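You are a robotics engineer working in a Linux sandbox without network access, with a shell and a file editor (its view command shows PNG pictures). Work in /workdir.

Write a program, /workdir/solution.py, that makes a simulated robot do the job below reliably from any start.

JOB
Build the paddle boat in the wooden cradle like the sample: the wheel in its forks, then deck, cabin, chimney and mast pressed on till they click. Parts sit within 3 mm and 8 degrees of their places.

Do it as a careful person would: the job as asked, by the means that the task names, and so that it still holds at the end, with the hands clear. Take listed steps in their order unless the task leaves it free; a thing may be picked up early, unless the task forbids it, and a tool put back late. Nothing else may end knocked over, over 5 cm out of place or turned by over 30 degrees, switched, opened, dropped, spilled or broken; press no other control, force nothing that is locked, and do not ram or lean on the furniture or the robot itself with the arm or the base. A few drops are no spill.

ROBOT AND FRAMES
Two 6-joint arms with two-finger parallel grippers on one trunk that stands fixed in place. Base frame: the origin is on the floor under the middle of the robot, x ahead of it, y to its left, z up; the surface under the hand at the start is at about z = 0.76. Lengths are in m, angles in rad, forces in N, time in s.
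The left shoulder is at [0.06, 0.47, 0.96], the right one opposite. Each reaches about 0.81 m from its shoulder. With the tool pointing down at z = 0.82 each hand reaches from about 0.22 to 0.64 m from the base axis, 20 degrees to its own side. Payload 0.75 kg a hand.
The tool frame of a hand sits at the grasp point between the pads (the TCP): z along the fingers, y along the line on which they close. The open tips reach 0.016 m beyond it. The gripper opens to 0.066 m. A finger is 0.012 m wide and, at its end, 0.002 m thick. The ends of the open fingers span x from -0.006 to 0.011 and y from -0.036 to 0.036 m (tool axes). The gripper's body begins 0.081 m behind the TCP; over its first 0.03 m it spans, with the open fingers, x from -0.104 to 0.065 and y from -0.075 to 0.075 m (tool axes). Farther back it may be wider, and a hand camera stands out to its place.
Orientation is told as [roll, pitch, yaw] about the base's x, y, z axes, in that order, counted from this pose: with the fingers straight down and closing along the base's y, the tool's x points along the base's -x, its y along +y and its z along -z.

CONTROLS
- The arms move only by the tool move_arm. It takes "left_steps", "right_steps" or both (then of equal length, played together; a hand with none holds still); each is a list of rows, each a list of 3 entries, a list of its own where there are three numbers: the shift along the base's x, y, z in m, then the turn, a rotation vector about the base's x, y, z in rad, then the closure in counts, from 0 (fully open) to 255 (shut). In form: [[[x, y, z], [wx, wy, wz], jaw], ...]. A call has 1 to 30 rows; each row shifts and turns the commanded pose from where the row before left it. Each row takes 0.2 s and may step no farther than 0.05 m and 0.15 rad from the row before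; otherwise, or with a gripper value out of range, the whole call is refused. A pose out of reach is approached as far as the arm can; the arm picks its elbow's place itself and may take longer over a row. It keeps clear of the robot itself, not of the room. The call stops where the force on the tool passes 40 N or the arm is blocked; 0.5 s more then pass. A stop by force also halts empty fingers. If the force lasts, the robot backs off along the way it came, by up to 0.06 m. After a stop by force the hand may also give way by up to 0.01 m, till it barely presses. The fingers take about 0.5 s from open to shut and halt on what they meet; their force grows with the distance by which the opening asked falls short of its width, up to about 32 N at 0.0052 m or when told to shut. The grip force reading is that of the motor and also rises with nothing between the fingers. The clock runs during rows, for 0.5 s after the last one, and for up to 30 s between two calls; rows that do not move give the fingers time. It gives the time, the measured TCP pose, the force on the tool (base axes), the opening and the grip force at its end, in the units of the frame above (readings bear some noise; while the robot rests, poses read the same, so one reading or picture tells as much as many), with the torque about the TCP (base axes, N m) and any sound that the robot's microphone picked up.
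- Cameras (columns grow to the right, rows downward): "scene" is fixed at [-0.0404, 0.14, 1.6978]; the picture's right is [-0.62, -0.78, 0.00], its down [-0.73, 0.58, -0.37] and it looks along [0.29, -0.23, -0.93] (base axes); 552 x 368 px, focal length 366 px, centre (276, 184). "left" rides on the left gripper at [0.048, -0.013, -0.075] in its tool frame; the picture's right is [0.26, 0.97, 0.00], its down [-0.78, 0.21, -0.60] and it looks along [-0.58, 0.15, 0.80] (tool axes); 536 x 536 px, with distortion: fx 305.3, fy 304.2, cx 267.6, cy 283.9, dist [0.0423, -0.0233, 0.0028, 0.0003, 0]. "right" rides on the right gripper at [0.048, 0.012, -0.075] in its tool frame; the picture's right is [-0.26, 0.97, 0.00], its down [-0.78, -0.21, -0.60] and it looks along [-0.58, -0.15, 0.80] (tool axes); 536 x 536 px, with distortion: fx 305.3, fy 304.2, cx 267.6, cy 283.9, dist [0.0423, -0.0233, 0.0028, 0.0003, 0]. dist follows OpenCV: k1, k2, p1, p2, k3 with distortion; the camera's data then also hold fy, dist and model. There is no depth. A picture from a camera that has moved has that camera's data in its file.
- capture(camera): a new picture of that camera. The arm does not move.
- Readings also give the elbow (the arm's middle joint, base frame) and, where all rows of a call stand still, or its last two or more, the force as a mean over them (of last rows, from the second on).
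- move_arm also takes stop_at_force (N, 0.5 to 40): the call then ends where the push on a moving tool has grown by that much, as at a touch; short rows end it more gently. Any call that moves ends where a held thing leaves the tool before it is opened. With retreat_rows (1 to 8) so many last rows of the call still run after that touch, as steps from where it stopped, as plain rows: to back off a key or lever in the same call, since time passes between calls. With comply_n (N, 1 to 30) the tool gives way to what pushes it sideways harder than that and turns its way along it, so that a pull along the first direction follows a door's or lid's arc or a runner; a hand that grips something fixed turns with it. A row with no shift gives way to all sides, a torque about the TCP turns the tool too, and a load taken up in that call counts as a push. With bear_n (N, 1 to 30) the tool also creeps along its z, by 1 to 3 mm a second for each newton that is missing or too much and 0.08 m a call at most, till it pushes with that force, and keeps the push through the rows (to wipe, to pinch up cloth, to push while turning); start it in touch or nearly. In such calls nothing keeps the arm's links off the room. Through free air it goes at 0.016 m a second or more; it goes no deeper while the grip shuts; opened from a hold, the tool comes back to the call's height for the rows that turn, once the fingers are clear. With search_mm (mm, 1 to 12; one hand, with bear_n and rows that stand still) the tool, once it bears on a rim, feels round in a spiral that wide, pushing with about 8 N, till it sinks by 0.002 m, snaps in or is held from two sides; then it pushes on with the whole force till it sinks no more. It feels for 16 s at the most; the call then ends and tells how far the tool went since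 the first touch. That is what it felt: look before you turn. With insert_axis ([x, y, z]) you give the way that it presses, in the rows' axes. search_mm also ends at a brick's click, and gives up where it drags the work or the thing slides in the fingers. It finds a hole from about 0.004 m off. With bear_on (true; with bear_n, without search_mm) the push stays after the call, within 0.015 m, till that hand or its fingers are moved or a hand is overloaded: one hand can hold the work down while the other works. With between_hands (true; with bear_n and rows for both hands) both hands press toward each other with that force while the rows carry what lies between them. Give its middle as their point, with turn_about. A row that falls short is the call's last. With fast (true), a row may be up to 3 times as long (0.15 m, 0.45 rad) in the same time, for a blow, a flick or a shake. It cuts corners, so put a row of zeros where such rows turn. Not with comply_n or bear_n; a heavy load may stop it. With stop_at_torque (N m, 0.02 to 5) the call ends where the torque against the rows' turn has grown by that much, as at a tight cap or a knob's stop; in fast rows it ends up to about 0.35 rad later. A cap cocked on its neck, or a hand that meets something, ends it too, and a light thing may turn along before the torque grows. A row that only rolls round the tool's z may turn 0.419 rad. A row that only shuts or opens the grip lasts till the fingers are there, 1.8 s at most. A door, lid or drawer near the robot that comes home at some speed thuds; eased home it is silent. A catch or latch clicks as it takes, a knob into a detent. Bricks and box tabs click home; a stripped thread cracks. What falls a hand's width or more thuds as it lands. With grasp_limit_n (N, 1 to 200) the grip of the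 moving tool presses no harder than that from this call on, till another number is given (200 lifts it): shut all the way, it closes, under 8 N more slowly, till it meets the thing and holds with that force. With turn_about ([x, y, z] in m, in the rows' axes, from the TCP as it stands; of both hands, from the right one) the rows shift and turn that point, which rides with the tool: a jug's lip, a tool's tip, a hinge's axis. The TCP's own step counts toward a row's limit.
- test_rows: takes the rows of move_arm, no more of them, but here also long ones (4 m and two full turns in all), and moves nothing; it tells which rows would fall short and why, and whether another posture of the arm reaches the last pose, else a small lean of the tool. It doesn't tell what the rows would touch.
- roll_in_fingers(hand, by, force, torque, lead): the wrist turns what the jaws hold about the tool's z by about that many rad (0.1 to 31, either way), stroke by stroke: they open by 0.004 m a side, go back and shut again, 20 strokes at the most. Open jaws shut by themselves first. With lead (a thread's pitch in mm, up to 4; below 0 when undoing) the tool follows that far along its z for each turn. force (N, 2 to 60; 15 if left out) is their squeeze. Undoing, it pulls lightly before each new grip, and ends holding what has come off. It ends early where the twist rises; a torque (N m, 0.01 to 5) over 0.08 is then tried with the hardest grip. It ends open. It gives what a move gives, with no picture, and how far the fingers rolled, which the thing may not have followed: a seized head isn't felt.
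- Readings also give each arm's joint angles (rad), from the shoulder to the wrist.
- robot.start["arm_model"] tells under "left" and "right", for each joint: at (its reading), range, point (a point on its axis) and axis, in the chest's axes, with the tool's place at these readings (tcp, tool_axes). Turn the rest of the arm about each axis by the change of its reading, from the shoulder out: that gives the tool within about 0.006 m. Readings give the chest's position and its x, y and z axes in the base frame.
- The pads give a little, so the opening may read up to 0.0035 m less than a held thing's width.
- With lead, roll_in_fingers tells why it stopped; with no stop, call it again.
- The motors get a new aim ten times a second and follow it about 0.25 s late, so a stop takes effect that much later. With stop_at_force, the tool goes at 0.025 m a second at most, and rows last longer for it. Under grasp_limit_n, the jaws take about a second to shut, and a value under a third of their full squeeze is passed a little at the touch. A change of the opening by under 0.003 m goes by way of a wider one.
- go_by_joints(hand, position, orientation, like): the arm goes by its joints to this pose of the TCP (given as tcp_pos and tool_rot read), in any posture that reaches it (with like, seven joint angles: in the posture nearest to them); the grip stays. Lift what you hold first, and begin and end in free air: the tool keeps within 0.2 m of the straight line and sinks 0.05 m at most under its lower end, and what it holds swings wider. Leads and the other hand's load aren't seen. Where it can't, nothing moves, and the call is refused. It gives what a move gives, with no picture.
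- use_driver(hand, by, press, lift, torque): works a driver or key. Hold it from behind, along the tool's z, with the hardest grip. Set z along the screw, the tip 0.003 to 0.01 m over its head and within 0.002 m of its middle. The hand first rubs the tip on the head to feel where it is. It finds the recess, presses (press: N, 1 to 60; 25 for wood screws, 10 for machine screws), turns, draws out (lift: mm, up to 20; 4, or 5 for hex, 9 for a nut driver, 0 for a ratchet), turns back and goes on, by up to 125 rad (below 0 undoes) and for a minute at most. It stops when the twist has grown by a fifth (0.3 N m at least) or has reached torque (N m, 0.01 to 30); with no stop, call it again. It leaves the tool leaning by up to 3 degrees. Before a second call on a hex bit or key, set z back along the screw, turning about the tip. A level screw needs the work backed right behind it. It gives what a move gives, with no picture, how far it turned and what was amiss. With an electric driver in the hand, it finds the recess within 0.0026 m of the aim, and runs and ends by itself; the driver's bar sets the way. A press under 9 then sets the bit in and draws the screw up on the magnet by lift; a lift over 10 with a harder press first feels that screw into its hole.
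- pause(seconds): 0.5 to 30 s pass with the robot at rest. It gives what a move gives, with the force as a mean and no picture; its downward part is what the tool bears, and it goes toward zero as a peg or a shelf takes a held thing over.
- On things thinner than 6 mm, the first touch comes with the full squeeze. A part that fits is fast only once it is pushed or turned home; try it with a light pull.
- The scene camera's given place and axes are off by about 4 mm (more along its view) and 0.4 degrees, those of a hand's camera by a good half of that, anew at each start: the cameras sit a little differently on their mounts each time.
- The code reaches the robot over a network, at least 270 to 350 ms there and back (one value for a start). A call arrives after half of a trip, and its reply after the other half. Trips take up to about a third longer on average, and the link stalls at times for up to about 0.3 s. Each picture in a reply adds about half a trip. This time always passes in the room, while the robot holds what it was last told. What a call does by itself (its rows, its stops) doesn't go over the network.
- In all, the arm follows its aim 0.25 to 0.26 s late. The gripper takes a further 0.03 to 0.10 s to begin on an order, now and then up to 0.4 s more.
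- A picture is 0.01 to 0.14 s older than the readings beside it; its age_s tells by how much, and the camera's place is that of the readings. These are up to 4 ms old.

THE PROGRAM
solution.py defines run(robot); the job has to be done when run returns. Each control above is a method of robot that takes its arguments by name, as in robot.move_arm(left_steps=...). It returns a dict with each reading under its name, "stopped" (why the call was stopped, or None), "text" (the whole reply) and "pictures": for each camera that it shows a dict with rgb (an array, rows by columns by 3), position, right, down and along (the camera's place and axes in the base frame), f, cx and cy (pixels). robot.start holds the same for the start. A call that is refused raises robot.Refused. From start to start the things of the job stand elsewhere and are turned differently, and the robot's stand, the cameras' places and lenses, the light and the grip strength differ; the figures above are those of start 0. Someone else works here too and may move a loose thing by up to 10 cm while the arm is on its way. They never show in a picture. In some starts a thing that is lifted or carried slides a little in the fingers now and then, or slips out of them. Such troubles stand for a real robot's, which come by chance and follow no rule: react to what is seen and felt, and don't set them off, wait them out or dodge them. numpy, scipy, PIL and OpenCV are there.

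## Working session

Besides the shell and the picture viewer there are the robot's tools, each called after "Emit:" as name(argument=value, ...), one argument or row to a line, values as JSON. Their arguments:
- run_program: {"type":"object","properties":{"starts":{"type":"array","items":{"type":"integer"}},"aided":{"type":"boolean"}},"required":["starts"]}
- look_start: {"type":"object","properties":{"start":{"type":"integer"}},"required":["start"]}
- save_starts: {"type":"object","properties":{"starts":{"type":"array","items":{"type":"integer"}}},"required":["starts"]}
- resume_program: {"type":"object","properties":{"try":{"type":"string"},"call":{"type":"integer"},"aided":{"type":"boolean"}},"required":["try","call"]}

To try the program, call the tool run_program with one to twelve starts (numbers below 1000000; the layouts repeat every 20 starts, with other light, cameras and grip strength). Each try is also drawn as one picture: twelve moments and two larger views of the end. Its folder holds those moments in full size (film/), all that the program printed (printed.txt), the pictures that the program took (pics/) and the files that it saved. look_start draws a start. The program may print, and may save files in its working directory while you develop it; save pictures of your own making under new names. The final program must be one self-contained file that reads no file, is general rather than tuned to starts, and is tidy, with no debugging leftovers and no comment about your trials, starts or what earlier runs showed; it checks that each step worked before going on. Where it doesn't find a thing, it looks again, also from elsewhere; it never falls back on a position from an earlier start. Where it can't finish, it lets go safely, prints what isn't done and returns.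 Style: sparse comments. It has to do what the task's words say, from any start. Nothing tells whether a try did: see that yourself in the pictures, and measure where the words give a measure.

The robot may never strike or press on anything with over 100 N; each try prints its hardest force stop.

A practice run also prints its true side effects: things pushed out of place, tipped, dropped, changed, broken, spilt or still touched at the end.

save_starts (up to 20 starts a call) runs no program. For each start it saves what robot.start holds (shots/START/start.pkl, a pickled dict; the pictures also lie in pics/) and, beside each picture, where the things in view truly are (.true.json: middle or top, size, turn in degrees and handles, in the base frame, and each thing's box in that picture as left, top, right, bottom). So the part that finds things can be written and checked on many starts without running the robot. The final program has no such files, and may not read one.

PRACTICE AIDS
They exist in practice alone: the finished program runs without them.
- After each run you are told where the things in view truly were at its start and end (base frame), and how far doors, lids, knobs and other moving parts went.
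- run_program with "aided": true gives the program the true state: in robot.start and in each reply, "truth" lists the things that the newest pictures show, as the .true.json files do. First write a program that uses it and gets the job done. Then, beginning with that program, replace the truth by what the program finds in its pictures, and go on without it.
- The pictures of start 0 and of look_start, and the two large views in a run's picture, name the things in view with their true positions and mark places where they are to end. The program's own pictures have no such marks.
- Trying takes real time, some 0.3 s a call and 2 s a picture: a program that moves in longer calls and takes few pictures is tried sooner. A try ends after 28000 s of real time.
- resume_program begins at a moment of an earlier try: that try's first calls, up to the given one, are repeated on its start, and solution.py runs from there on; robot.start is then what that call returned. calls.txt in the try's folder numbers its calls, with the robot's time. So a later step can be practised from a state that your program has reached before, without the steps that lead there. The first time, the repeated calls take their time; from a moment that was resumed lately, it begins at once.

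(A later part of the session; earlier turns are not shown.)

```bash
cd /workdir; cat src/g_job.py
```

```text
# ---------------------------------------------------------------- the job

# How far above its place a part begins to go in and is safely in, and how finely it is aimed (mm, tilt and turn).
ENTRY = {"hull": 8.0, "wheel": 22.0, "deck": 6.0, "cabin": 4.6, "chimney": 5.5, "mast": 5.5}
INSIDE = {"hull": 4.0, "wheel": 4.0, "deck": 5.6, "cabin": 3.1, "chimney": 4.0, "mast": 4.0}
FINENESS = {"hull": (1.0, 1.5, 0.8), "wheel": (0.6, 2.0, 1.5), "deck": (0.6, 1.2, 0.6), "cabin": (0.5, 1.8, 1.5),
            "chimney": (0.4, 2.0, 6.0), "mast": (0.35, 1.8, 2.5)}
# Where shut fingertips press a part home, in its own frame.
TOPS = {"deck": [(x, 0, 0) for x in (-10, 33, 38, 64)] + [(42, 16, 0), (42, -16, 0), (-24, 19, 0), (-24, -19, 0)],
        "cabin": [(0, 0, 29.5)], "chimney": [(0, 0, 38.3)], "mast": [(0, 0, 60.4)]}
FORCES = (4, 8, 12, 17, 23)
MOST_SKEW = 6 * DEG
OVERVIEW = [(350, 300), (350, 80), (350, -280), (350, -80)]
MOST_STEPS, MOST_TROUBLES = 80, 20


def fineness(mm, tilt, turn):
    return firmness((mm, mm, 0.1), (tilt, tilt, turn))


class Job:
    def __init__(self, robot):
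        self.link = Link(robot)
        self.arms = [Arm(self.link, side) for side in ("left", "right")]
        self.world = World(self.link, self.arms)
        self.surveyed, self.pressed, self.skew = False, None, 0.0

    # -------- finding things

    def sweep(self, points):
        """Pictures from above these points of the table."""
        world, views = self.world, []
        for arm in self.arms:
            for point in points:
                if world.nearest_arm(np.r_[point, TABLE]) is arm:
                    views += world.views_of(arm, np.r_[point, TABLE], 310, 1)
        return views

    def survey(self):
        world, pictures = self.world, self.link.robot.start["pictures"]
        first = [arm.view(pictures[arm.side]) for arm in self.arms]
        for arm, view in zip(self.arms, first):
            arm.fit_mount([view])
        scene = world.scene()
        for thing in world.things[:3]:
            world.locate_roughly(thing, [scene])
        views = self.sweep(OVERVIEW)
        for arm, view in zip(self.arms, first):
            arm.fit_mount([view] + [v for v in views if v.arm is arm])
        for thing in world.things[:3]:
            if thing.pose is None:
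                world.locate_roughly(thing, [v.arm.place_view(v) for v in views])
        if world.cradle.pose is None:
            raise Trouble("the cradle is nowhere to be seen")
        for arm in self.arms[::-1]:
            close = world.views_of(arm, world.cradle.middle(), 200, 5, spread=True)
            if not world.calibrate(arm, close):
                raise Trouble("the cradle cannot be measured")
            views += close[:2]
        views = [world.place_scene(scene)] + [v.arm.place_view(v) for v in views]
        for thing in (world.sample, world.rack):
            world.locate_roughly(thing, views[:1])
        for thing in world.parts:
            world.locate_roughly(thing, views)
        world.note_table(views[:5])
        self.surveyed = True

    def take_stock(self):
        """Looks for all the loose parts again, since they may have been moved."""
        world = self.world
        views = self.sweep(OVERVIEW) + [world.scene()]
        for part in world.parts:
            if not part.in_place:
                world.locate_roughly(part, views)

    def inspect(self, part):
        """Looks closely at where the part is thought to be. Tells whether it is there."""
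        world, middle = self.world, part.middle()
        views = world.views_of(world.nearest_arm(middle), middle, 135 + 0.8 * part.shape.radius, 2, [part])
        if not views or not world.identify(part, views):
            return False
        for other in world.placed([part]):
            if other.stay is None and not other.in_place and other is not world.sample:
                if distance(other.shape, other.pose, part.shape, part.pose) < 30:
                    world.identify(other, [v.arm.place_view(v) for v in views], 30)
        return True

    def find(self, part):
        world = self.world
        if part.pose is not None and self.inspect(part):
            return
        grid = list(itertools.product((280, 480), range(-330, 450, 150)))
        for look in (lambda: [world.scene()], lambda: self.sweep(grid)):
            dbg("  seeking", part.name)
            part.pose, part.stay = None, None
            for T in world.likely_poses(part, look())[:3] + [world.home(part)]:
                part.pose = T
                if self.inspect(part):
                    return
        part.pose = None
        raise Trouble(f"the {part.name} is nowhere to be seen")

    def confirm(self, arm, part):
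        """The pose of a part that the hand is coming to."""
        before = part.pose
        T = self.world.refit(part, arm.view())
        if T is None or not self.world.alike(part, T, before, 5, 10):
            part.stay = None
            raise Trouble(f"the {part.name} is not where it was")
        return T

    def check_grip(self, arm, views=None):
        views = views or [arm.view()]
        if not self.world.measure_grip(arm, views):
            raise Trouble(f"the {arm.held.name} is not in the fingers as it was")
        return views[0]

    # -------- taking and leaving

    @staticmethod
    def missed(part, way, why):
        part.note_try(way.grip.pose, way.pose)
        part.misses += 1
        return Trouble(why)

    def close_on(self, way, part, T, held, pressing=False):
        """Grips a part that is at T; held is the hand's planned pose in the part's frame."""
        arm = way.arm
        arm.set_jaw(0, relax=pressing)
        if abs(arm.width - way.grip.width) > way.grip.leeway:
            raise self.missed(part, way, f"the fingers missed the {part.name}")
        grip = inv(arm.hand()) @ T
        arm.held = part
        arm.grip = arm.taken = shift(y=-(grip @ held)[1, 3]) @ grip

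    def grasp(self, part, way):
        world, arm, firm = self.world, way.arm, fineness(0.9, 2.0, 2.0)
        world.park(world.other(arm))
        world.travel(arm, way.hand @ shift(z=-BACK), way.opening)
        held = inv(part.pose) @ way.hand
        H = self.confirm(arm, part) @ held
        arm.line(H @ shift(z=-28))
        T = self.confirm(arm, part)
        H = T @ held
        arm.line(shift(z=9) @ H)
        arm.poise(H, ORIGIN, firm, 9)
        poised, slack = arm.q, 0.9 if part in (world.deck, world.mast) else 1.6
        for attempt in range(6):
            arm.creep(arm.trim(H, ORIGIN, firm, [1])[0], [1], poised)
            if abs(gap(arm.hand(), H)[2]) < slack + 0.15 * attempt or arm.borne > 8:
                break
        dbg("  at grip", attempt, mmdeg(gap(arm.hand(), H)))
        if gap(arm.hand(), H)[2] > 6:
            raise self.missed(part, way, f"something keeps the fingers from the {part.name}")
        self.close_on(way, part, T, held, attempt > 1 or arm.borne > 8)
        part.pose, part.stay = None, None

    def pick(self, part, way):
        self.grasp(part, way)
        part.clicked, part.misses = False, 0
        way.arm.line(shift(z=35) @ way.arm.hand())
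        self.check_grip(way.arm)

    def let_go(self, arm, opening):
        part, T = arm.held, arm.hand() @ arm.grip
        part.pose, arm.held = T, None
        width = arm.width
        arm.set_jaw(opening, relax=True)
        if arm.width < opening - 2.5:
            dbg("  fingers blocked at", arm.width)
            arm.set_jaw((arm.width + width) / 2 + 0.3)
        arm.back_off(BACK)

    def goal(self, arm, T, way):
        """The hand's pose that puts the part at T as it now sits in the fingers."""
        H = T @ way.twin @ inv(arm.grip)
        if arm.held.round or (arm.held is self.world.mast and not way.final):
            axis = T[:3, 2]
            spin = rot(axis * (rotvec(way.hand[:3, :3] @ H[:3, :3].T) @ axis))
            H = pose(spin, T[:3, 3] - spin @ T[:3, 3]) @ H
        return H

    def lay_down(self, arm, way, measure=True):
        firm = fineness(3, 1.0, 4)
        self.world.travel(arm, shift(z=25) @ self.goal(arm, way.pose, way))
        if measure:
            self.check_grip(arm)
        H = self.goal(arm, way.pose, way)
        arm.line(shift(z=9) @ H)
        arm.poise(H, ORIGIN, firm, 9)
        arm.lower([arm.trim(shift(z=z) @ H, ORIGIN, firm, [1])[0] for z in (5, 2, 0, -1.5)])
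        self.let_go(arm, way.opening)

    def hand_over(self, giver, way, planned):
        world, part, taker = self.world, giver.held, way.arm
        planner = Planner(world, part)
        meeting = planner.meeting(Way(giver, planner.grip_as_held(giver), np.eye(4), np.eye(4), 0), way)
        T, twin = meeting[1:] if meeting else planned
        held = twin @ way.grip.pose
        world.travel(giver, T @ inv(giver.grip))
        own_view = self.check_grip(giver)
        T = giver.hand() @ giver.grip
        world.travel(taker, T @ held @ shift(z=-BACK), way.grip.opening)
        for back in (24, 0):
            others = [(hand_shape(round(giver.width)), giver.hand())]
            view = taker.view()
            firm = firmness(2.5, (1.5, 4, 1.5)) + depth_kept(view, giver.hand())
            fit = world.seek_held([view], part, giver.hand(), T, firm, others)
            dbg("  other hand sees", mmdeg(gap(fit.pose, T)), fit.share, fit.count)
            if fit.share < 0.5 or fit.count < 14:
                raise Trouble(f"the {part.name} is not seen in the other hand")
            T = fit.pose
            hand = giver.hand(own_view.q)
            depth = world.fit_held([own_view], part, hand, T, firmness(2.5, 1) + depth_kept(own_view, hand), ())
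            if depth.share > 0.6:
                ray = unit(part.middle(T) - view.pose[:3, 3])
                T = shift(*(ray * (ray @ (part.middle(depth.pose) - part.middle(T))))) @ T
            dbg("  depth", depth.share, np.round((T - fit.pose)[:3, 3], 1))
            taker.line(T @ held @ shift(z=-back), 8)
        dbg("  taker at", mmdeg(gap(taker.hand(), T @ held)))
        self.close_on(way, part, T, held)
        giver.held = None
        giver.set_jaw(giver.width + 14)
        giver.back_off(BACK)
        world.park(giver)
        self.check_grip(taker)

    def come_down(self, arm, part, H, firm):
        """Sets shut fingertips on a part, at H."""
        self.world.park(self.world.other(arm))
        self.world.travel(arm, shift(z=30) @ H, 0)
        if part.in_place:
            before = part.pose
            self.world.base(arm.view())
            H = part.pose @ inv(before) @ H
        arm.poise(H, ORIGIN, firm, 10)
        arm.lower([arm.trim(shift(z=z) @ H, ORIGIN, firm, [1])[0] for z in (6, 3, 1, -1)])
        dbg("  fingertips on", part.name, np.round(gap(arm.hand(), H)[:3], 1), arm.borne)

    def drag(self, part, arm, H, step):
        """Draws a part that cannot be gripped where it lies a little way into the open."""
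        part.misses = 0
        self.come_down(arm, part, H, fineness(0.8, 3, 6))
        part.note_try(inv(part.pose) @ H, part.pose)
        part.pose, part.stay = shift(*step / 2) @ part.pose, None
        arm.wipe(step, 3)
        arm.line(shift(z=35) @ arm.hand(), 8)
        self.find(part)

    # -------- fitting

    def look_past(self, arm, H):
        """Measures the boat from beside the place, where a long part in the hand does not hide it."""
        world, sides = self.world, []
        for side in (62, -62):
            poses = (shift(*(z * UP + side * world.cradle.pose[:3, 1])) @ H for z in (40, 55, 70, 90))
            sides += itertools.islice((B for B in poses if arm.solve(B) is not None
                                       and world.gaps(arm, B, arm.width)[0] > 13), 1)
        for B in sorted(sides, key=lambda B: arm.strain(arm.solve(B)) + B[2, 3] / 30):
            world.travel(arm, B)
            if world.base(self.check_grip(arm)) is not None:
                return
        if sides:
            raise Trouble("the place for the part is not as it was")

    def post_watcher(self, arm):
        """Brings the other hand to where it sees the held part's place from the side, if it can get there."""
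        world, other = self.world, self.world.other(arm)
        for height, leans in ((12, (-60, -45, 45, 60)), (32, (-60, -45, -30, 30, 45, 60))):
            H = world.viewpoint(other, apply(world.home(arm.held), height * UP), 205, [arm.hand()], leans=leans)
            if H is not None:
                world.travel(other, H, 66)
                return other
            dbg("  no watcher")
        return None

    def sight(self, arm, watcher, must_see=False):
        """Measures the held part in the fingers, and gives its place as the hand finds it."""
        world, part = self.world, arm.held
        side = watcher and watcher.view()
        seen = side and world.base(side)
        views = [arm.view()]
        base = world.base(views[0])
        if must_see and base is None and seen is None:
            raise Trouble("the boat is not where it was")
        home = world.home(part) if base is None else base @ part.home
        if seen is not None:
            side.pose = home @ inv(seen @ part.home) @ side.pose
            side.blind |= grown(side.paint(hand_shape(round(arm.width)).solids, arm.hand()), 2)
            views.append(side)
        self.check_grip(arm, views)
        return home

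    def line_up(self, arm, way, lead, watched):
        """Brings the held part to rest over its place, off by the lead. Gives the hand's pose at home,
        the point that goes in and the hand that looks on."""
        world, part = self.world, arm.held
        entry, firm, long = ENTRY[part.name], fineness(*FINENESS[part.name]), part.name in ("hull", "deck")
        if long:
            self.look_past(arm, self.goal(arm, world.home(part), way))
        world.travel(arm, shift(z=entry + 16) @ self.goal(arm, world.home(part), way))
        watcher = self.post_watcher(arm) if watched else None
        for look in range(5):
            H = self.goal(arm, self.sight(arm, watcher, not (look or long)), way)
            point = apply(arm.grip, (0, 0, -entry * (part in (world.chimney, world.mast))))
            over = shift(*(lead + entry * UP)) @ H
            miss = arm.trim(over, point, firm, [1])[1]
            dbg("  look", miss)
            if look and miss < 1.3 + 0.1 * look:
                break
            arm.poise(over, point, firm, 8)
        return H, point, watcher

    def insert(self, arm, H, point, lead):
        """Lowers the held part into its place and presses it till it clicks.
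        Tells whether it is home, and how far aside it came down."""
        world, part, link = self.world, arm.held, self.link
        entry, firm = ENTRY[part.name], fineness(*FINENESS[part.name])
        pegged = part in (world.cabin, world.chimney, world.mast)
        sounds, aimed = link.snaps + link.pops, shift(*lead) @ H
        path = [arm.trim(shift(z=entry + z) @ aimed, point, firm, [1])[0] for z in (4, 1, -1.5)]
        heights = np.linspace(entry - 3, -1, 2 + int(entry / 4))
        arm.lower(path + [arm.trim(shift(z=z) @ aimed, point, firm, [1, 3, 4, 5])[0] for z in heights])
        touch, aside = arm.q, (apply(arm.hand(), point) - apply(H, point)) * (1, 1, 0)
        for force in FORCES:
            high = (apply(arm.hand(), point) - apply(H, point))[2]
            dbg("  down", np.round(apply(arm.hand(), point) - apply(H, point), 1), link.reading[arm.side + "_force"], force)
            if link.snaps + link.pops > sounds or (part.name not in TOPS and high < 2):
                return True, aside
            if force > 17 or high > 12 or (force > 8 and (high > INSIDE[part.name] or not pegged)):
                break
            if high > INSIDE[part.name]:
                touch = arm.steered(shift(z=high) @ H, point)
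            arm.push(touch, point, force)
        return False, aside

    def is_in(self, arm, watcher):
        """Looks whether the held part is so far in its place that it can be let go."""
        world, part = self.world, arm.held
        if part.name != "hull":
            world.settle_boat()
        home = self.sight(arm, watcher)
        T = arm.hand() @ arm.grip
        dbg("  seen", mmdeg(gap(T, home)))
        high = (T - home)[2, 3]
        return high < INSIDE[part.name] and world.alike(part, shift(z=-high) @ T, home, 3, 8)

    def withdraw(self, arm):
        """Lifts the held part off its place. If it clicks at the last moment, it is set down again."""
        H, snaps = arm.hand(), self.link.snaps
        arm.line(shift(z=20) @ H, 6)
        if self.link.snaps > snaps:
            arm.line(shift(z=-4) @ H, 4)
        return self.link.snaps == snaps

    def fit_on(self, arm):
        world, part, lead = self.world, arm.held, ORIGIN
        for attempt in range(7 if part is world.mast else 4):
            way = Planner(world, part).way_as_held(arm, [world.home(part)], True)
            if way is None:
                raise Trouble(f"the {part.name} cannot be fitted as it sits in the fingers")
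            H, point, watcher = self.line_up(arm, way, lead, attempt > 0 or part in (world.chimney, world.mast))
            snaps = self.link.snaps
            try:
                home, aside = self.insert(arm, H, point, lead)
                home = home or self.is_in(arm, watcher)
                world.park(world.other(arm))
                # While the hand bears on it, a part may still find its way and click.
                home = home or self.link.snaps > snaps or not self.withdraw(arm)
            finally:
                part.clicked = part.name in TOPS and self.link.snaps > snaps
            if home:
                self.let_go(arm, way.opening)
                return self.check_fit(arm, part)
            lead = np.clip(lead - 0.5 * aside, -2, 2)
        raise Trouble(f"the {part.name} does not go in")

    def look_over(self, count):
        """Trued views of the boat."""
        world, middle = self.world, self.world.boat.middle()
        return [world.trued(v) for v in world.views_of(world.nearest_arm(middle), middle, 190, count, world.parts)]

    def check_seat(self, views):
        """Makes sure that the boat sits in the cradle, with more views if it seems not to."""
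        world = self.world
        if not (world.seated(views) or world.seated(self.look_over(3))):
            world.boat.in_place, world.boat.stay = False, None
            raise Trouble("the boat does not sit in the cradle")

    def check_fit(self, arm, part):
        """Looks whether the part that was just let go sits in its place."""
        world, left_at = self.world, part.pose
        views = [arm.view()] + world.views_of(arm, part.middle(), 150 + part.shape.radius / 2, 1, world.parts,
                                              before=[arm.hand()])
        views = [world.trued(view) for view in views]
        if part.clicked:
            part.in_place = True
            world.grow_boat(world.boat.pose)
            self.check_seat(views)
        starts = ((world.home(part), firmness(1.2, (1.2, 1.2, 4))), (left_at, firmness(2, 4)))
        spins = (0, 12, -12, 25, -25, 40, -40) if part is world.mast else (0,)
        fit = max((Fit(views, part.shape, T @ pose(rot_z(a * DEG)), firm, (8, 5, 3, 2), world.in_front(part))
                   for T, firm in starts for a in spins), key=lambda f: f.merit)
        dbg(" ", part.name, "sits", mmdeg(gap(inv(world.home(part)) @ fit.pose, np.eye(4))), fit.share, "snaps", self.link.snaps, "pops", self.link.pops)
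        part.pose, part.stay = fit.pose, None
        if not self.take_as_fitted(part, fit.share > 0.5):
            raise Trouble(f"the {part.name} does not sit in its place")

    def take_as_fitted(self, part, seen=True):
        """Makes a part one with the boat if it is seen in its place; it may still want a press."""
        world, home = self.world, self.world.home(part)
        lowered = shift(z=-np.clip((part.pose - home)[2, 3], 0, 2.5 * (part.name in TOPS))) @ part.pose
        if part is world.mast:
            self.skew = heading(inv(home) @ part.pose)
            lowered = lowered @ pose(rot_z(-self.skew))
        fitted = part.in_place = seen and world.alike(part, lowered, home, *((5, 12) if part.clicked else (2.8, 6)))
        if fitted or part.name != "hull":
            world.grow_boat(part.pose if part.name == "hull" else world.boat.pose)
        return fitted

    def turn_mast(self):
        """Turns the mast in its hole till its flag points aft."""
        world, mast = self.world, self.world.mast
        planner, T = Planner(world, mast), mast.pose @ pose(rot_z(self.skew))
        plan = planner.best(planner.ways(T, mast.grips), planner.fittings, handover=False)
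        if plan is None:
            raise Trouble("neither hand can turn the mast")
        mast.in_place = False
        world.grow_boat(world.boat.pose)
        world.begin_stay(mast, T, firmness(0.5, (0.5, 0.5, 5)))
        arm = plan.pick.arm
        self.grasp(mast, plan.pick)
        for _ in range(3):
            home = self.sight(arm, None)
            turn = -heading(inv(home) @ arm.hand() @ arm.grip)
            dbg("  turn", turn / DEG)
            if abs(turn) < 2 * DEG:
                break
            arm.line(home @ pose(rot_z(turn)) @ inv(home) @ arm.hand())
        self.let_go(arm, plan.end.opening)
        self.check_fit(arm, mast)
        if abs(self.skew) > MOST_SKEW:
            raise Trouble("the mast's flag does not point aft")

    def thumb(self, part):
        """Presses on a part that is in its place with shut fingertips, till it clicks."""
        world, ways = self.world, []
        for top, turn, lean in itertools.product(TOPS[part.name], range(0, 360, 30), (0, 12, -12, 25, -25)):
            H = part.pose @ pose(attitude(turn * DEG, lean * DEG), top)
            room = min(world.room(hand_shape(0), shift(z=z) @ H, [part, world.hull]) for z in (0, 20))
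            for arm in self.arms if room > 3 else ():
                effort = Planner.effort(arm, H)
                if effort is not None:
                    swung = [arm.hand(arm.solve(H) - (0, a, 0, 0, 0, 0)) for a in (0.03, 0.06)]
                    least = min([room] + [world.room(hand_shape(0), T, [part, world.hull]) for T in swung])
                    ways.append((effort + (lean / 15) ** 2 + 9 * max(0, 1 - least / 8) + abs(top[0] - 8) / 20, arm, H))
        if not ways:
            return print(f"neither hand can press on the {part.name}")
        _, arm, H = min(ways, key=lambda way: way[0])
        snaps = self.link.snaps
        self.come_down(arm, part, H, fineness(0.6 if part is world.mast else 1.2, 2.5, 5))
        touch = arm.q
        for force in FORCES[:4 if part is world.mast else None]:
            if self.link.snaps == snaps:
                arm.push(touch, ORIGIN, force)
                dbg("  thumb", force, np.round(gap(arm.hand(), H)[:3], 1), arm.borne)
        part.clicked |= self.link.snaps > snaps
        arm.line(shift(z=35) @ arm.hand(), 8)
        world.settle_boat()

    def latch(self, thoroughly=False):
        """Presses on the fitted parts till as many clicks hold as there are parts that click."""
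        link, parts = self.link, [p for p in self.world.parts[::-1] if p.in_place and p.name in TOPS]
        for _ in range(3):
            if not thoroughly and self.pressed == (len(parts), link.pops):
                return
            pops = link.pops
            for part in sorted(parts, key=lambda p: p.clicked):
                if thoroughly or link.snaps - link.pops < len(parts):
                    self.thumb(part)
            self.pressed, thoroughly = (len(parts), pops), False

    def review(self):
        """Looks the boat over; a part that is gone from it is loose again."""
        world, views = self.world, self.look_over(2)
        if not views:
            return
        self.check_seat(views)
        covered = world.deck.in_place or world.on_cradle(world.deck)
        for part in [p for p in world.parts[1 + covered:] if p.in_place]:
            fit = Fit(views, part.shape, part.pose, firmness(1, 1.5), (4, 3, 2), world.in_front(part))
            dbg("  review", part.name, fit.share, fit.expected)
            if fit.expected > 30 and fit.share < 0.35:
                part.in_place = part.clicked = False
                world.grow_boat(world.boat.pose)
                raise Trouble(f"the {part.name} has left its place")

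    # -------- the whole

    def carry_out(self, part, aside=False):
        planner = Planner(self.world, part)
        plan = planner.plan(aside)
        if plan is None or part.misses >= 3 or (plan.end is None and trunk_gap(part.shape, part.pose) < 40):
            stroke = planner.drag()
            if stroke:
                return self.drag(part, *stroke)
        if plan is None:
            raise Trouble(f"neither hand can get at the {part.name}")
        dbg(part.name, plan.pick.arm.side, plan.end and plan.end.arm.side, plan.end and plan.end.final, round(plan.cost, 1))
        self.pick(part, plan.pick)
        if plan.meeting:
            self.hand_over(plan.pick.arm, plan.end, plan.meeting)
        end = plan.end or Planner(self.world, part).way_down(plan.pick.arm)
        if end.final:
            self.fit_on(end.arm)
        else:
            self.lay_down(end.arm, end)

    def reseat(self):
        """Puts the boat, which is out of its place, back into the cradle."""
        world = self.world
        try:
            self.find(world.boat)
        except Trouble:
            if world.boat.pose is None:
                world.shed()
            raise
        if not self.take_as_fitted(world.boat):
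            self.carry_out(world.boat)
        if not world.adrift:
            self.review()

    def step(self):
        """Does the next thing that is to be done. Tells whether there was one."""
        world = self.world
        if not self.surveyed:
            self.survey()
        if not world.adrift:
            self.latch()
        loose = [world.boat] * world.adrift + [part for part in world.parts if not part.in_place]
        for part in loose[1:]:
            if part.pose is not None and distance(part.shape, part.pose, BERTH, world.cradle.pose) < 22:
                if part.stay is None:
                    self.find(part)
                if world.on_cradle(part) or Planner(world, part).boxed_in():
                    if world.adrift or not world.deck.in_place or not self.take_as_fitted(part):
                        self.carry_out(part, aside=True)
                    return True
        if world.adrift:
            self.reseat()
        elif loose:
            self.find(loose[0])
            if not self.take_as_fitted(loose[0]):
                self.carry_out(loose[0])
        elif abs(self.skew) > MOST_SKEW:
            self.turn_mast()
        else:
            # Sounds that come together are heard as one, so after a pop the count of clicks is not sure.
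            self.latch(thoroughly=self.link.pops > 0)
            self.review()
            return False
        return True

    def put_away(self, arm):
        """Lays the held part on the table, or failing that on whatever is below it."""
        world = self.world
        try:
            world.park(world.other(arm))
            self.lay_down(arm, Planner(world, arm.held).way_down(arm), measure=False)
        except Trouble as why:
            print(why)
            if arm.held:
                H = arm.hand()
                while min(world.gaps(arm, H, arm.width)) > 3 and arm.solve(shift(z=-2) @ H) is not None:
                    H = shift(z=-2) @ H
                arm.line(H)
                self.let_go(arm, min(arm.width + 12, 66))

    def free_hands(self):
        """Puts down what is still held, and lifts the hands clear."""
        for arm in self.arms:
            part = arm.held
            if part and arm.width < 2:
                T = arm.hand() @ arm.grip
                part.pose, arm.held = shift(z=TABLE + 15 - part.middle(T)[2]) @ T, None
            elif part and part.clicked:
                self.let_go(arm, min(arm.width + 18, 66))
            if not arm.held and arm.jaw == 255:
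                arm.set_jaw(min(arm.width + 14, 66))
            if min(self.world.gaps(arm, arm.hand(), arm.width)) < 22:
                arm.back_off(40)
        for arm in self.arms:
            if arm.held:
                self.put_away(arm)

    def recover(self, troubles):
        self.free_hands()
        if self.world.boat and not self.world.adrift:
            self.review()
        if self.surveyed and troubles % 3 == 0:
            self.take_stock()

    def build(self):
        world, troubles, tidy, done = self.world, 0, True, False
        for _ in range(MOST_STEPS):
            try:
                if not tidy:
                    self.recover(troubles)
                tidy = True
                done = not self.step()
            except (Trouble, np.linalg.LinAlgError, cv2.error) as why:
                print(why)
                troubles, tidy = troubles + 1, False
            if done or troubles > MOST_TROUBLES:
                break
        try:
            self.free_hands()
            for arm in self.arms:
                world.park(arm)
        except Trouble as why:
            print(why)
        missing = [part.name for part in world.parts if not part.in_place]
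        if missing:
            print("Not fitted: " + ", ".join(missing))
        elif not done:
            print("All parts are on, but the boat does not sit in the cradle as the sample shows.")
        elif self.link.snaps - self.link.pops < len(TOPS):
            print("All parts sit in their places, but not all of them were heard to click.")
        else:
            print("The boat is built.")


def run(robot):
    Job(robot).build()
```

```bash
cd /workdir; cat src/e_world.py
```

```text
# ---------------------------------------------------------------- what is where

WORK_AREA = np.array([[170.0, -470], [700, 600]])
OFFSETS = np.diag((np.array([2.0, 1.0, 1.0, 3.5, 2.0, 3.0]) * DEG) ** -2)
# How a part may have slipped in the fingers: down and aside in mm, and turned in degrees.
SLIPS = [(5, 0, 0), (0, 0, 9), (0, 0, -9), (11, 0, 0), (-6, 0, 0), (0, 4, 0), (0, -4, 0), (6, 0, 9), (6, 0, -9),
         (0, 0, 20), (0, 0, -20)]
# How the mast may have rolled about its axis, in degrees.
ROLLS = [0, 180] + [s * a for a in (13, 27, 43, 62, 83, 105, 130, 155) for s in (1, -1)]
# How the boat may ride on the cradle's posts: its roll and pitch in degrees.
LISTS = [(0, 0), (7, 0), (-7, 0), (0, 7), (0, -7), (16, 0), (-16, 0)]
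SEATED = firmness((0.8, 0.8, 0.3), (0.4, 0.3, 0.6))
CELL = 4.0
BERTH = Shape([box(-92, 92, -40, 40, 0, 60, WOOD)], step=8)
CAMERA_NOISE = np.linalg.inv(firmness(0.25, 0.08))


def sliding_way(hand):
    """The way in which a part slides out between the fingers, in the hand's axes."""
    return unit(hand[2, :3] * (-1, 0, -1))


def depth_kept(view, hand):
    """A firmness along the line of sight, where one picture tells little about a thin part."""
    ray = np.r_[unit(apply(inv(hand), view.pose[:3, 3])), 0, 0, 0]
    return np.outer(ray, ray) / 0.5 ** 2


class Stay:
    """A spell in which a thing keeps still, with what the hands' cameras saw of it."""

    def __init__(self, T, firm):
        self.pose, self.anchor, self.firm, self.sights = T, T, firm, []


class World:
    def __init__(self, link, arms):
        self.link, self.arms = link, arms
        self.parts = make_parts()
        self.hull, self.wheel, self.deck, self.cabin, self.chimney, self.mast = self.parts
        self.cradle = Thing("cradle", cradle_shape(), [WOOD], spins=2)
        self.rack = Thing("rack", rack_shape(), [WOOD], spins=2)
        self.sample = Thing("sample", sample_shape(self.parts), [p.colours[0] for p in self.parts])
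        self.things = [self.sample, self.cradle, self.rack] + self.parts
        self.boat, self.stays = None, []
        self.feet, self.table, self.uncluttered = np.zeros((0, 2)), None, None

    @property
    def adrift(self):
        """Whether the boat is out of its place; it is then one loose part."""
        return self.boat is not None and not self.boat.in_place

    def placed(self, but=()):
        things = [t for t in self.things if not t.in_place] + [self.boat] if self.adrift else self.things
        return [t for t in things if t.pose is not None and t not in but]

    def home(self, part):
        return (self.cradle if part.name == "hull" else self.boat or self.cradle).pose @ part.home

    # -------- calibration

    def begin_stay(self, thing, T, firm=firmness(30, 20)):
        """Notes that the thing now keeps still at about T; if it lies flat, its height and tilt are known."""
        for R, level in itertools.product(thing.rests, (TABLE, TABLE + PLATE)):
            flat = thing.resting(turn_onto(T[:3, :3] @ R[2], UP) @ T[:3, :3], *thing.middle(T)[:2], level)
            off = gap(flat, T)
            if np.abs(R[2]).max() > 0.9999 and abs(off[2]) < 2 and norm(off[3:]) < 3 * DEG:
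                T, firm = flat, firmness((30, 30, 0.6), (0.3, 0.3, 20))
                break
        thing.pose, thing.stay = T, Stay(T, firm)
        self.stays.append(thing.stay)

    def note(self, thing, view, fit):
        axes = both_ways(view.pose)
        seen = inv(view.pose) @ fit.pose
        spread = np.linalg.inv(0.4 * axes.T @ fit.info @ axes + firmness(50, 30))
        noise = lever(seen[:3, 3]) @ CAMERA_NOISE @ lever(seen[:3, 3]).T
        if thing.round:
            spread[3:, 3:] += np.outer(seen[:3, 2], seen[:3, 2])
        thing.stay.sights.append((view.arm, view.q, seen, np.linalg.inv(spread + noise)))

    def adjust(self, rounds=3):
        """Finds the joints' offsets and the things' poses that agree best with all that was seen."""
        stays = [s for s in self.stays if s.sights]
        for turn in range(rounds):
            n = 24 + 6 * len(stays)
            H, g = np.zeros((n, n)), np.zeros(n)

            def add(index, J, weight, r):
                H[np.ix_(index, index)] += J.T @ weight @ J
                g[index] += J.T @ weight @ r

            for k, arm in enumerate(self.arms):
                J = arm.jacobian(arm.at, arm.tcp[:3, 3])[:3] / 10
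                add(12 * k + np.arange(6), np.eye(6), OFFSETS + J.T @ J, arm.offsets)
                add(12 * k + np.arange(6, 12), np.eye(6), firmness(0.7, 0.15), gap(inv(TIPS) @ arm.tool, np.eye(4)))
            for k, stay in enumerate(stays):
                own = 24 + 6 * k + np.arange(6)
                add(own, np.eye(6), stay.firm, gap(stay.pose, stay.anchor))
                for arm, q, seen, weight in stay.sights:
                    hand = arm.hand(q)
                    T, axes = hand @ arm.mount @ seen, both_ways(hand @ arm.mount)
                    r, weight = gap(T, stay.pose), axes @ weight @ axes.T
                    J = np.c_[arm.jacobian(q, T[:3, 3]), lever(T[:3, 3] - hand[:3, 3]) @ both_ways(hand), -np.eye(6)]
                    doubt = 1 + (r @ weight @ r / 25 if turn >= rounds - 3 else 0)
                    add(np.r_[12 * self.arms.index(arm) + np.arange(12), own], J, weight / doubt, r)
            d = -np.linalg.solve(H, g)
            for k, arm in enumerate(self.arms):
                arm.offsets = arm.offsets + d[12 * k:12 * k + 6]
                arm.tool = arm.tool @ nudged(np.eye(4), d[12 * k + 6:12 * k + 12])
            for k, stay in enumerate(stays):
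                stay.pose = nudged(stay.pose, d[24 + 6 * k:30 + 6 * k])
        for thing in self.things + [self.boat]:
            if thing and thing.stay:
                thing.pose = thing.stay.pose
        self.move_with_boat()

    def calibrate(self, arm, views):
        """Finds the cradle in each view, however far the arm is from its readings, and then the arm's offsets."""
        cradle, pairs = self.cradle, []
        for view in views:
            starts = [cradle.pose] + [T for _, T in self.candidates(view, cradle, cradle.middle(), 80)[:1]]
            starts = [T @ S for T in starts for S in cradle.twins]
            fits = [Fit([view], cradle.shape, T, firmness(20, 4), (30, 22, 15, 10, 7, 5, 3, 2)) for T in starts]
            ends = [[f for f in fits if (f.pose[:3, 0] @ cradle.pose[:3, 0] > 0) == same] for same in (True, False)]
            pairs.append([max(end, key=lambda f: f.share + f.inner) for end in ends])
        pairs = [(view, pair) for view, pair in zip(views, pairs) if max(f.share for f in pair) > 0.5]
        if len(pairs) < 3:
            return False
        k = 0
        if cradle.stay is None:
            k = int(sum(b.share + b.inner - a.share - a.inner for _, (a, b) in pairs) > 0)
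            self.begin_stay(cradle, cradle.pose @ cradle.twins[k])
        before = list(cradle.stay.sights)
        for view, pair in pairs:
            self.note(cradle, view, pair[k])
        self.adjust(6)
        cradle.stay.sights = before
        good = [self.refit(cradle, arm.place_view(view), adjust=False) is not None for view in views]
        self.adjust()
        return sum(good) >= 3

    # -------- seeing

    def in_front(self, thing):
        """The shapes that may hide a thing, with their poses."""
        own = [p for p in self.parts if thing is self.boat and p.in_place and p is not self.wheel]
        others = [(t.shape, t.pose) for t in self.placed(own + [thing]) if t.stay or t.in_place or t is self.sample]
        return others + [(a.held.shape, a.hand() @ a.grip) for a in self.arms if a.held not in (None, thing)]

    def hidden(self, view, thing):
        """The pixels that tell nothing about a thing: fingers, arms, and other things of its colours."""
        own = sum(view.likeness(c) for c in thing.colours) > 0.5
        dark = (view.likeness(BLACK) > 0.5) & (view.blind == 0)
        if BLACK in thing.colours:
            r = 15 * view.f[0] / max(view.pose[2, 3] - TABLE - 38, 60)
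            dark = grown(grown(~dark, r) == 0, r + 2) > 0
        out = (view.blind > 0) | dark
        for other in self.placed([thing]):
            labels = view.paint(other.shape.solids, other.pose)
            margin = (4 if other.stay else 8) * view.pixels_per_mm(other.middle())
            out |= grown(np.isin(labels, np.add(thing.colours, 1)), min(margin, 25)) > 0
            if other is self.sample or other.in_place:
                out |= (labels > 0) & ~own
        return out

    def candidates(self, view, thing, near=None, within=60.0):
        """Scored poses for the thing in one view, best first."""
        hidden, out = self.hidden(view, thing), []
        for spot, seed in blobs(view, thing, hidden, TABLE + 10):
            for level, under in self.levels(thing):
                point = view.on_level([view.pixels(spot)], level + 10)[0]
                if not ((point[:2] > WORK_AREA[0]) & (point[:2] < WORK_AREA[1])).all():
                    continue
                if under and (np.abs(apply(inv(under.pose), point) - under.shape.middle)
                              > under.shape.high - under.shape.middle + 14)[:2].any():
                    continue
                if near is None or norm(point[:2] - near[:2]) < within:
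                    out += guesses(view, thing, point, seed, hidden, level, 2 if near is None else None)
        return sorted(out, key=lambda t: -t[0])

    def levels(self, thing):
        """The heights on which a thing may lie, each with what it would lie on."""
        out = [(TABLE, None)]
        if thing.grips and self.cradle.pose is not None:
            out.append((TABLE + PLATE, self.cradle))
            if self.boat and not self.adrift:
                out.append((TABLE + PLATE + (DECK_TOP if self.deck.in_place else RIM), self.boat))
        return out

    def likely_poses(self, thing, views):
        """Rough poses for the thing, the one that most views agree on first."""
        least = 0.25 if thing.grips else 0.4
        groups = [[(s, T, thing.middle(T)) for s, T in self.candidates(view, thing) if s > least] for view in views]

        def support(candidate):
            return candidate[0] + sum(max([s for s, _, p in group if norm(p - candidate[2]) < 22], default=0)
                                      for group in groups)

        out = []
        for _, T, p in sorted(sum(groups, []), key=support, reverse=True):
            if all(norm(p - thing.middle(S)) > 45 for S in out):
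                out.append(T)
        return out

    def locate_roughly(self, thing, views):
        thing.pose, thing.stay = next(iter(self.likely_poses(thing, views)), None), None

    def scene(self):
        """A picture from the fixed camera, which is placed by the cradle once that is known."""
        for arm in self.arms:
            self.park(arm)
        return self.place_scene(View(self.link.picture("scene")))

    def place_scene(self, view):
        cradle = self.cradle
        if cradle.stay:
            for _, T in self.candidates(view, cradle, cradle.middle(), 70)[:1]:
                start = shift(*(cradle.middle(T) - cradle.middle())) @ cradle.pose
                fit = Fit([view], cradle.shape, start, firmness((8, 8, 2), (0.1, 0.1, 0.5)), (4, 3, 2))
                if fit.share > 0.5:
                    view.pose = cradle.pose @ inv(fit.pose) @ view.pose
        return view

    def agreement(self, view, thing, T):
        """How well the thing at T covers its colour in the view, and the share of it that is in sight."""
        if apply(inv(view.pose), thing.middle(T))[2] < 30 or not view.within(view.pixels(thing.middle(T)), -60):
            return 0.0, 0.0
        hidden, own = self.hidden(view, thing), view.paint(thing.shape.solids, T) > 0
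        seed = sum((spot for _, spot in blobs(view, thing, hidden, thing.middle(T)[2]) if spot[own].any()), own)
        return Patch(view, thing, thing.middle(T), hidden, seed).overlap(T)

    def identify(self, thing, views, within=60.0):
        """Finds how the thing lies from close views of where it is thought to be."""
        near = thing.middle()
        starts = [thing.pose] + [T for view in views for _, T in self.candidates(view, thing, near, within)[:7]]
        if thing is self.mast and thing.pose[2, 2] > 0.9:
            starts += [thing.pose @ pose(rot_z(a * DEG)) for a in range(30, 360, 30)]
        others, best, tried = self.in_front(thing), None, []
        for T in starts:
            if any(self.alike(thing, T, S, 3, 10) for S in tried):
                continue
            tried.append(T)
            fit = Fit(views, thing.shape, T, firmness(5, 12 if thing is self.mast else 5), (10, 7, 5, 3, 2), others)
            if fit.count < 20 or fit.share < 0.35:
                continue
            each = [Fit([view], thing.shape, fit.pose, firmness(1, 0.7), (4, 3, 2), others) for view in views]
            share = sum(f.count for f in each) / max(sum(f.expected for f in each), 1)
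            cover = [self.agreement(view, thing, f.pose) for view, f in zip(views, each)]
            overlap = sum(a * b for a, b in cover) / max(sum(b for _, b in cover), 0.3)
            usual = thing is not self.mast and abs(fit.pose[2, 2] - thing.rests[0][2, 2]) < 0.2
            score = share + overlap + 0.4 * np.mean([f.inner for f in each]) + 0.12 * usual
            dbg2("    guess", np.round(thing.middle(fit.pose)), np.round(fit.pose[2, :3], 2), fit.share, share, overlap, [round(f.inner, 2) for f in each], score)
            if share > 0.55 and overlap > 0.5 and (best is None or score > best[0]):
                best = score, fit.pose
        if best is None:
            return False
        self.begin_stay(thing, best[1])
        for view in views:
            self.refit(thing, view, adjust=False)
        self.adjust()
        return bool(thing.stay.sights)

    @staticmethod
    def alike(thing, A, B, mm, degrees):
        if thing.round:
            ends = angle_between(A[:3, 2], B[:3, 2])
            turn = min(ends, np.pi - ends) if thing.name == "wheel" else ends
        else:
            turn = min(norm(gap(A @ S, B)[3:]) for S in thing.twins)
        return norm(thing.middle(A) - thing.middle(B)) < mm and turn < degrees * DEG

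    def refit(self, thing, view, adjust=True, reaches=(6, 4, 3, 2)):
        """Measures a still thing anew. Gives its pose as it is for the hand just now, or None if it is not there."""
        fit = Fit([view], thing.shape, thing.pose, firmness(3, 3), reaches, self.in_front(thing))
        if fit.count < 14 or fit.share < 0.55:
            return None
        self.note(thing, view, fit)
        if not adjust:
            return fit.pose
        back = inv(view.pose)
        self.adjust(2)
        view.arm.place_view(view)
        info = 0.4 * fit.info
        off = gap(view.pose @ back @ fit.pose, thing.pose)
        return nudged(thing.pose, np.linalg.solve(info + firmness(0.4, 0.3), info @ off))

    def trued(self, view):
        """The view, placed so that it shows the cradle just where that is known to be."""
        T = self.refit(self.cradle, view.arm.place_view(view))
        if T is not None:
            view.pose = self.cradle.pose @ inv(T) @ view.pose
        return view

    def base(self, view):
        """The pose of the boat, or of the empty cradle, as the view shows it; None if too little of it is seen."""
        T = self.refit(self.cradle, view)
        return self.refit(self.boat, view) if self.boat and self.boat.in_place else T

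    def grow_boat(self, T):
        """Makes one thing of the parts that are fitted; it is at about T."""
        firm = [p for p in self.parts if p.in_place and p is not self.wheel]
        self.boat = Thing("hull", joined([(p.shape, p.home) for p in firm]), [p.colours[0] for p in firm],
                          home=np.eye(4), grips=boat_grips())
        self.boat.in_place = True
        self.settle_boat(T)

    def settle_boat(self, T=None):
        """Notes that the boat was touched and now keeps still."""
        self.boat.pose = self.boat.pose if T is None else T
        self.boat.stay = Stay(self.boat.pose, SEATED)
        self.stays.append(self.boat.stay)
        self.move_with_boat()

    def move_with_boat(self):
        for part in self.parts:
            if part.in_place and not self.adrift:
                part.pose, part.stay = self.boat.pose @ part.home, None

    def shed(self):
        """Takes it that the part fitted last has come off the boat, which is out of its place."""
        last = [part for part in self.parts if part.in_place][-1]
        last.in_place, last.clicked, last.pose, self.boat = False, False, None, None
        if last is not self.hull:
            self.grow_boat(self.cradle.pose)
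            self.boat.in_place, self.boat.pose, self.boat.stay = False, None, None

    def seated(self, views):
        """Measures the boat in trued views. Tells whether it sits in the cradle, for all that they show."""
        boat, seat, others = self.boat, self.cradle.pose, self.in_front(self.boat)
        if not views or self.on_cradle(self.deck):
            return True
        fit = Fit(views, boat.shape, seat, SEATED, (5, 3, 2), others)
        if fit.share < 0.8:
            starts = [seat @ pose(rot_x(a * DEG) @ rot_y(b * DEG), (-b, 0, abs(a + b) / 2)) for a, b in LISTS]
            loose = max((Fit(views, boat.shape, T, firmness(4, 5), (12, 8, 5, 3, 2), others) for T in starts),
                        key=lambda f: f.merit)
            fit = loose if loose.merit > fit.merit + 0.2 * fit.expected else fit
        dbg("  seat", mmdeg(gap(inv(seat) @ fit.pose, np.eye(4))), fit.share, fit.count)
        self.settle_boat(fit.pose)
        return fit.expected < 100 or (fit.share > 0.5 and self.alike(boat, fit.pose, seat, 2.8, 3))

    def fit_held(self, views, part, hand, T, firm, others):
        """Fits a part that is at about T; firm holds about the hand's fingertips."""
        to_part = lever(T[:3, 3] - hand[:3, 3]) @ both_ways(hand)
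        spread = to_part @ np.linalg.inv(firm) @ to_part.T
        spread[3:, 3:] += (part is self.mast) * (12 * DEG) ** 2 * np.outer(T[:3, 2], T[:3, 2])
        return Fit(views, part.shape, T, np.linalg.inv(spread), (16, 11, 7, 5, 3, 2), others)

    def seek_held(self, views, part, hand, T, firm, others):
        """The best fit of a part that may have slid or turned in the hand."""
        def worth(fit):
            # Of fits that are about as good, the one with the least slip is the likeliest.
            roll = min(abs(heading(inv(T) @ fit.pose)) / DEG, 30) * (part is self.mast)
            return fit.merit - 0.006 * fit.expected * (norm(part.middle(fit.pose) - part.middle(T)) + 0.6 * roll)

        down, rolls = sliding_way(hand), ROLLS if part is self.mast else (0,)
        slips = [pose(rot_y(degrees * DEG), mm * down + aside * cross(Y, down)) for mm, aside, degrees in SLIPS]
        best = max((self.fit_held(views, part, hand, T @ pose(rot_z(a * DEG)), firm, others) for a in rolls), key=worth)
        rolled = T @ pose(rot_z(heading(inv(T) @ best.pose))) if part is self.mast and best.share > 0.6 else T
        for S in slips + [pose(rot_z(degrees * DEG)) for degrees in (12, -12)]:
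            if best.share < 0.86:
                best = max(best, self.fit_held(views, part, hand, hand @ S @ inv(hand) @ rolled, firm, others), key=worth)
        return best

    def measure_grip(self, arm, views):
        """Finds how the part sits in the fingers; the first view is the hand's own. Tells whether it is there."""
        part, hand = arm.held, arm.hand(views[0].q)
        down = np.r_[sliding_way(hand), 0, 0, 0]
        spread = np.linalg.inv(firmness((0.8, 0.6, 0.8) if len(views) == 1 else 2.5, (2, 3, 2)))
        firm = np.linalg.inv(spread + 2.5 ** 2 * np.outer(down, down))
        if len(views) == 1 and part in (self.chimney, self.mast):
            firm += depth_kept(views[0], hand)
        fit = self.seek_held(views, part, hand, hand @ arm.taken, firm, self.in_front(part))
        if fit.share < 0.55 or fit.count < 14:
            return False
        arm.grip = inv(hand) @ fit.pose
        if len(views) > 1 or not self.alike(part, arm.grip, arm.taken, 2.5, 6):
            dbg("  slid" if len(views) == 1 else "  watched", mmdeg(gap(arm.grip, arm.taken)), fit.share)
            arm.taken = arm.grip
        return True

    # -------- room

    def room(self, shape, T, but=()):
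        """The gap between a shape at T and the things on the table or the robot's trunk."""
        return min([max(trunk_gap(shape, T), 0)] + [distance(shape, T, t.shape, t.pose) for t in self.placed(but)])

    def on_cradle(self, part):
        """Whether a loose part lies where the boat is to be built."""
        if part.pose is None or part.in_place:
            return False
        return distance(part.shape, part.pose, BERTH, self.cradle.pose) < 1

    def note_table(self, views):
        """Maps the bare table: what is pale in the views and lies among the things that stand on it."""
        size = ((WORK_AREA[1] - WORK_AREA[0]) / CELL).astype(int)
        cells = np.stack(np.meshgrid(*map(np.arange, size), indexing="ij"), -1)
        ground = np.dstack([WORK_AREA[0] + CELL * cells, np.full(size, TABLE)])
        pale, seen = np.zeros(size), np.zeros(size)
        for view in views:
            uv = view.pixels(ground)
            free = view.within(uv) & (sample(view.blind, uv) == 0)
            hsv = sample(view.hsv, uv)
            pale += free & (hsv[..., 1] < 0.22) & (hsv[..., 2] > 0.4)
            seen += free
        feet = np.concatenate([apply(t.pose, t.shape.corners) for t in self.placed()])
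        self.feet = np.r_[self.feet, feet[:, 1::-1]]
        among, known = np.zeros(size, np.uint8), np.zeros(size, np.uint8)
        cv2.fillConvexPoly(among, cv2.convexHull(((self.feet - WORK_AREA[0, ::-1]) / CELL).astype(np.int32)), 1)
        for thing in self.placed():
            corners = (apply(thing.pose, thing.shape.corners)[:, :2] - WORK_AREA[0]) / CELL
            cv2.fillConvexPoly(known, cv2.convexHull(corners[:, ::-1].astype(np.int32)), 1)
        bare = cv2.medianBlur(((pale > 0.4 * seen) | (grown(known, 12 / CELL) > 0)).astype(np.uint8), 5)
        self.uncluttered = cv2.distanceTransform(bare, cv2.DIST_L2, 3) * CELL
        self.table = cv2.distanceTransform(bare & grown(among, 10 / CELL), cv2.DIST_L2, 3) * CELL

    @staticmethod
    def least_on(chart, points):
        cells = np.clip(((points[:, :2] - WORK_AREA[0]) / CELL).astype(int), 0, np.subtract(chart.shape, 1))
        return chart[cells[:, 0], cells[:, 1]].min()

    def is_bare(self, part, T):
        return self.least_on(self.table, apply(T, part.shape.corners)) > 8 and self.room(part.shape, T, [part]) > 12

    def bare_spots(self, part):
        """Places for the part's middle on the bare table, each with the room there is round it."""
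        out, least = [], min(part.shape.high - part.shape.low) / 2 + 14
        others = self.placed([part])
        for x, y in itertools.product(*(np.arange(*WORK_AREA[:, k], 25.0) for k in (0, 1))):
            spare = min(self.least_on(self.table, np.array([[x, y]])), TRUNK.depth([(x, y, TABLE)])[0] - 35)
            for t in others if spare > least else ():
                local = apply(inv(t.pose), (x, y, TABLE + 8))
                spare = min(spare, norm(local - np.clip(local, t.shape.low, t.shape.high)))
            if spare > least:
                out.append((x, y, spare - least))
        return out

    def gaps(self, arm, H, opening, but=()):
        """The gaps from the hand at H, with what it holds, to the things and the other hand, and to the table."""
        shapes = [(hand_shape(round(opening)), H)] + ([(arm.held.shape, H @ arm.grip)] if arm.held else [])
        other = self.other(arm)
        theirs = [(hand_shape(round(other.width)), other.hand())]
        theirs += [(other.held.shape, other.hand() @ other.grip)] if other.held else []
        least = min(min([self.room(s, T, but)] + [distance(s, T, *o) for o in theirs]) for s, T in shapes)
        return least, min(apply(T, s.corners)[:, 2].min() for s, T in shapes) - TABLE

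    def other(self, arm):
        return self.arms[1 - self.arms.index(arm)]

    def route(self, arm, goal, opening):
        """Readings through which the arm gets to the goal with room to spare, as low as it can."""
        def spare(q):
            things, table = self.gaps(arm, arm.hand(q), opening)
            return min(things, table - 18)

        start = arm.q
        ends = [(arm.hand(q)[:3, 3], spare(q) - 1.5) for q in (start, goal)]

        def clear(a, b, margin):
            step = gap(arm.hand(a), arm.hand(b))
            n = int(norm(step[:3]) / (margin + 1) + norm(step[3:]) / 0.15) + 2
            for k in sorted(range(1, n + 1), key=lambda k: abs(k - n / 2)):
                q = a + (b - a) * k / n
                tip = arm.hand(q)[:3, 3]
                if spare(q) < min([margin] + [least + max(norm(tip - p) - 10, 0) * margin / 70 for p, least in ends]):
                    return False
            return True

        def risen(q):
            H = arm.hand(q)
            ups = [q + k * LIFT for k in (0.06, 0.12, 0.2, 0.3, 0.42)]
            ups += [arm.solve(shift(z=z) @ H) for z in (45, 100)]
            ups += [arm.solve(shift(0, aside * arm.sign, 40) @ H @ shift(z=-50)) for aside in (0, 70)]
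            return [q] + [up for up in ups if up is not None and arm.allows(up)]

        ups = sorted(itertools.product(risen(start), risen(goal)), key=lambda ab: sum(arm.hand(q)[2, 3] for q in ab))
        for margin in (17, 7):
            upright = functools.cache(lambda a, b: a == b or clear(np.array(a), np.array(b), margin))
            for a, b in ups:
                if upright(tuple(start), tuple(a)) and upright(tuple(b), tuple(goal)) and clear(a, b, margin):
                    return [leg for leg in ((start, a), (a, b), (b, goal)) if norm(leg[0] - leg[1]) > 1e-6]
        return None

    def travel(self, arm, H, opening=None):
        goal = arm.solve(H)
        legs = None if goal is None else self.route(arm, goal, max(arm.width, opening or 0))
        if legs is None:
            raise Trouble("there is no free way for the hand")
        if opening is not None:
            arm.jaw = jaw_counts(opening)
        arm.follow([q for a, b in legs for q in arm.eased(a, b, 30 if arm.held else 40)] or [goal])

    def park(self, arm):
        H = pose(attitude(-0.5 * arm.sign), (300, 400 * arm.sign, TABLE + 230))
        if norm(arm.hand()[:3, 3] - H[:3, 3]) > 40:
            self.travel(arm, H, None if arm.held else 66)

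    def viewpoint(self, arm, point, reach, before=(), but=(), spread=False, leans=(-30, -15, 0, 15, 30)):
        """A pose from which the hand's camera sees the point well, unlike the poses before."""
        ray = arm.mount[:3, :3] @ unit([0, -0.46, 1])
        facing = np.arctan2(*(point - arm.shoulder)[1::-1])
        found = []
        for turn, lean, far in itertools.product(range(-150, 151, 30), leans, (1, 1.25)):
            R = attitude(facing + turn * DEG, lean * DEG)
            H = pose(R, point - R @ (arm.mount[:3, 3] + ray * reach * far))
            q = arm.solve(H)
            if q is None or apply(H, (0, 0, -216))[2] < TABLE + 165:
                continue
            cost = 0.5 * arm.strain(q) + 0.15 * norm(q - arm.q) + 2 * (far - 1) + 0.3 * (1 + (R @ ray)[2]) / 0.2
            for B in before:
                cost += 3 * max(0, 1 - angle_between(R @ ray, B[:3, :3] @ ray) / (42 * DEG))
                cost += spread * 2 * max(0, 1 - norm(gap(H, B)[3:]) / (75 * DEG))
            found.append((cost, H))
        other = self.other(arm)
        screens = [(t.shape, inv(t.pose), -8) for t in self.placed(but) if t is self.sample or t.in_place]
        screens += [(hand_shape(round(other.width)), inv(other.hand()), 0), (TRUNK, np.eye(4), -8)]
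        for _, H in sorted(found, key=lambda t: t[0]):
            eye = (H @ arm.mount)[:3, 3]
            blocked = any(shape.first_hit(apply(back, eye), apply(back, [point]), margin)[0][0] < 0.9
                          for shape, back, margin in screens)
            things, table = self.gaps(arm, H, 66)
            if not blocked and things > 22 and table > 45 and self.route(arm, arm.solve(H), 66) is not None:
                return H
        return None

    def views_of(self, arm, point, reach, count, but=(), spread=False, before=()):
        self.park(self.other(arm))
        poses, views = list(before), []
        for _ in range(count):
            H = self.viewpoint(arm, point, reach, poses, but, spread)
            if H is not None:
                self.travel(arm, H, 66)
                poses.append(H)
                views.append(arm.view())
        return views

    def nearest_arm(self, point):
        return min(self.arms, key=lambda a: norm(point - a.shoulder) + 1000 * (a.held is not None))
```

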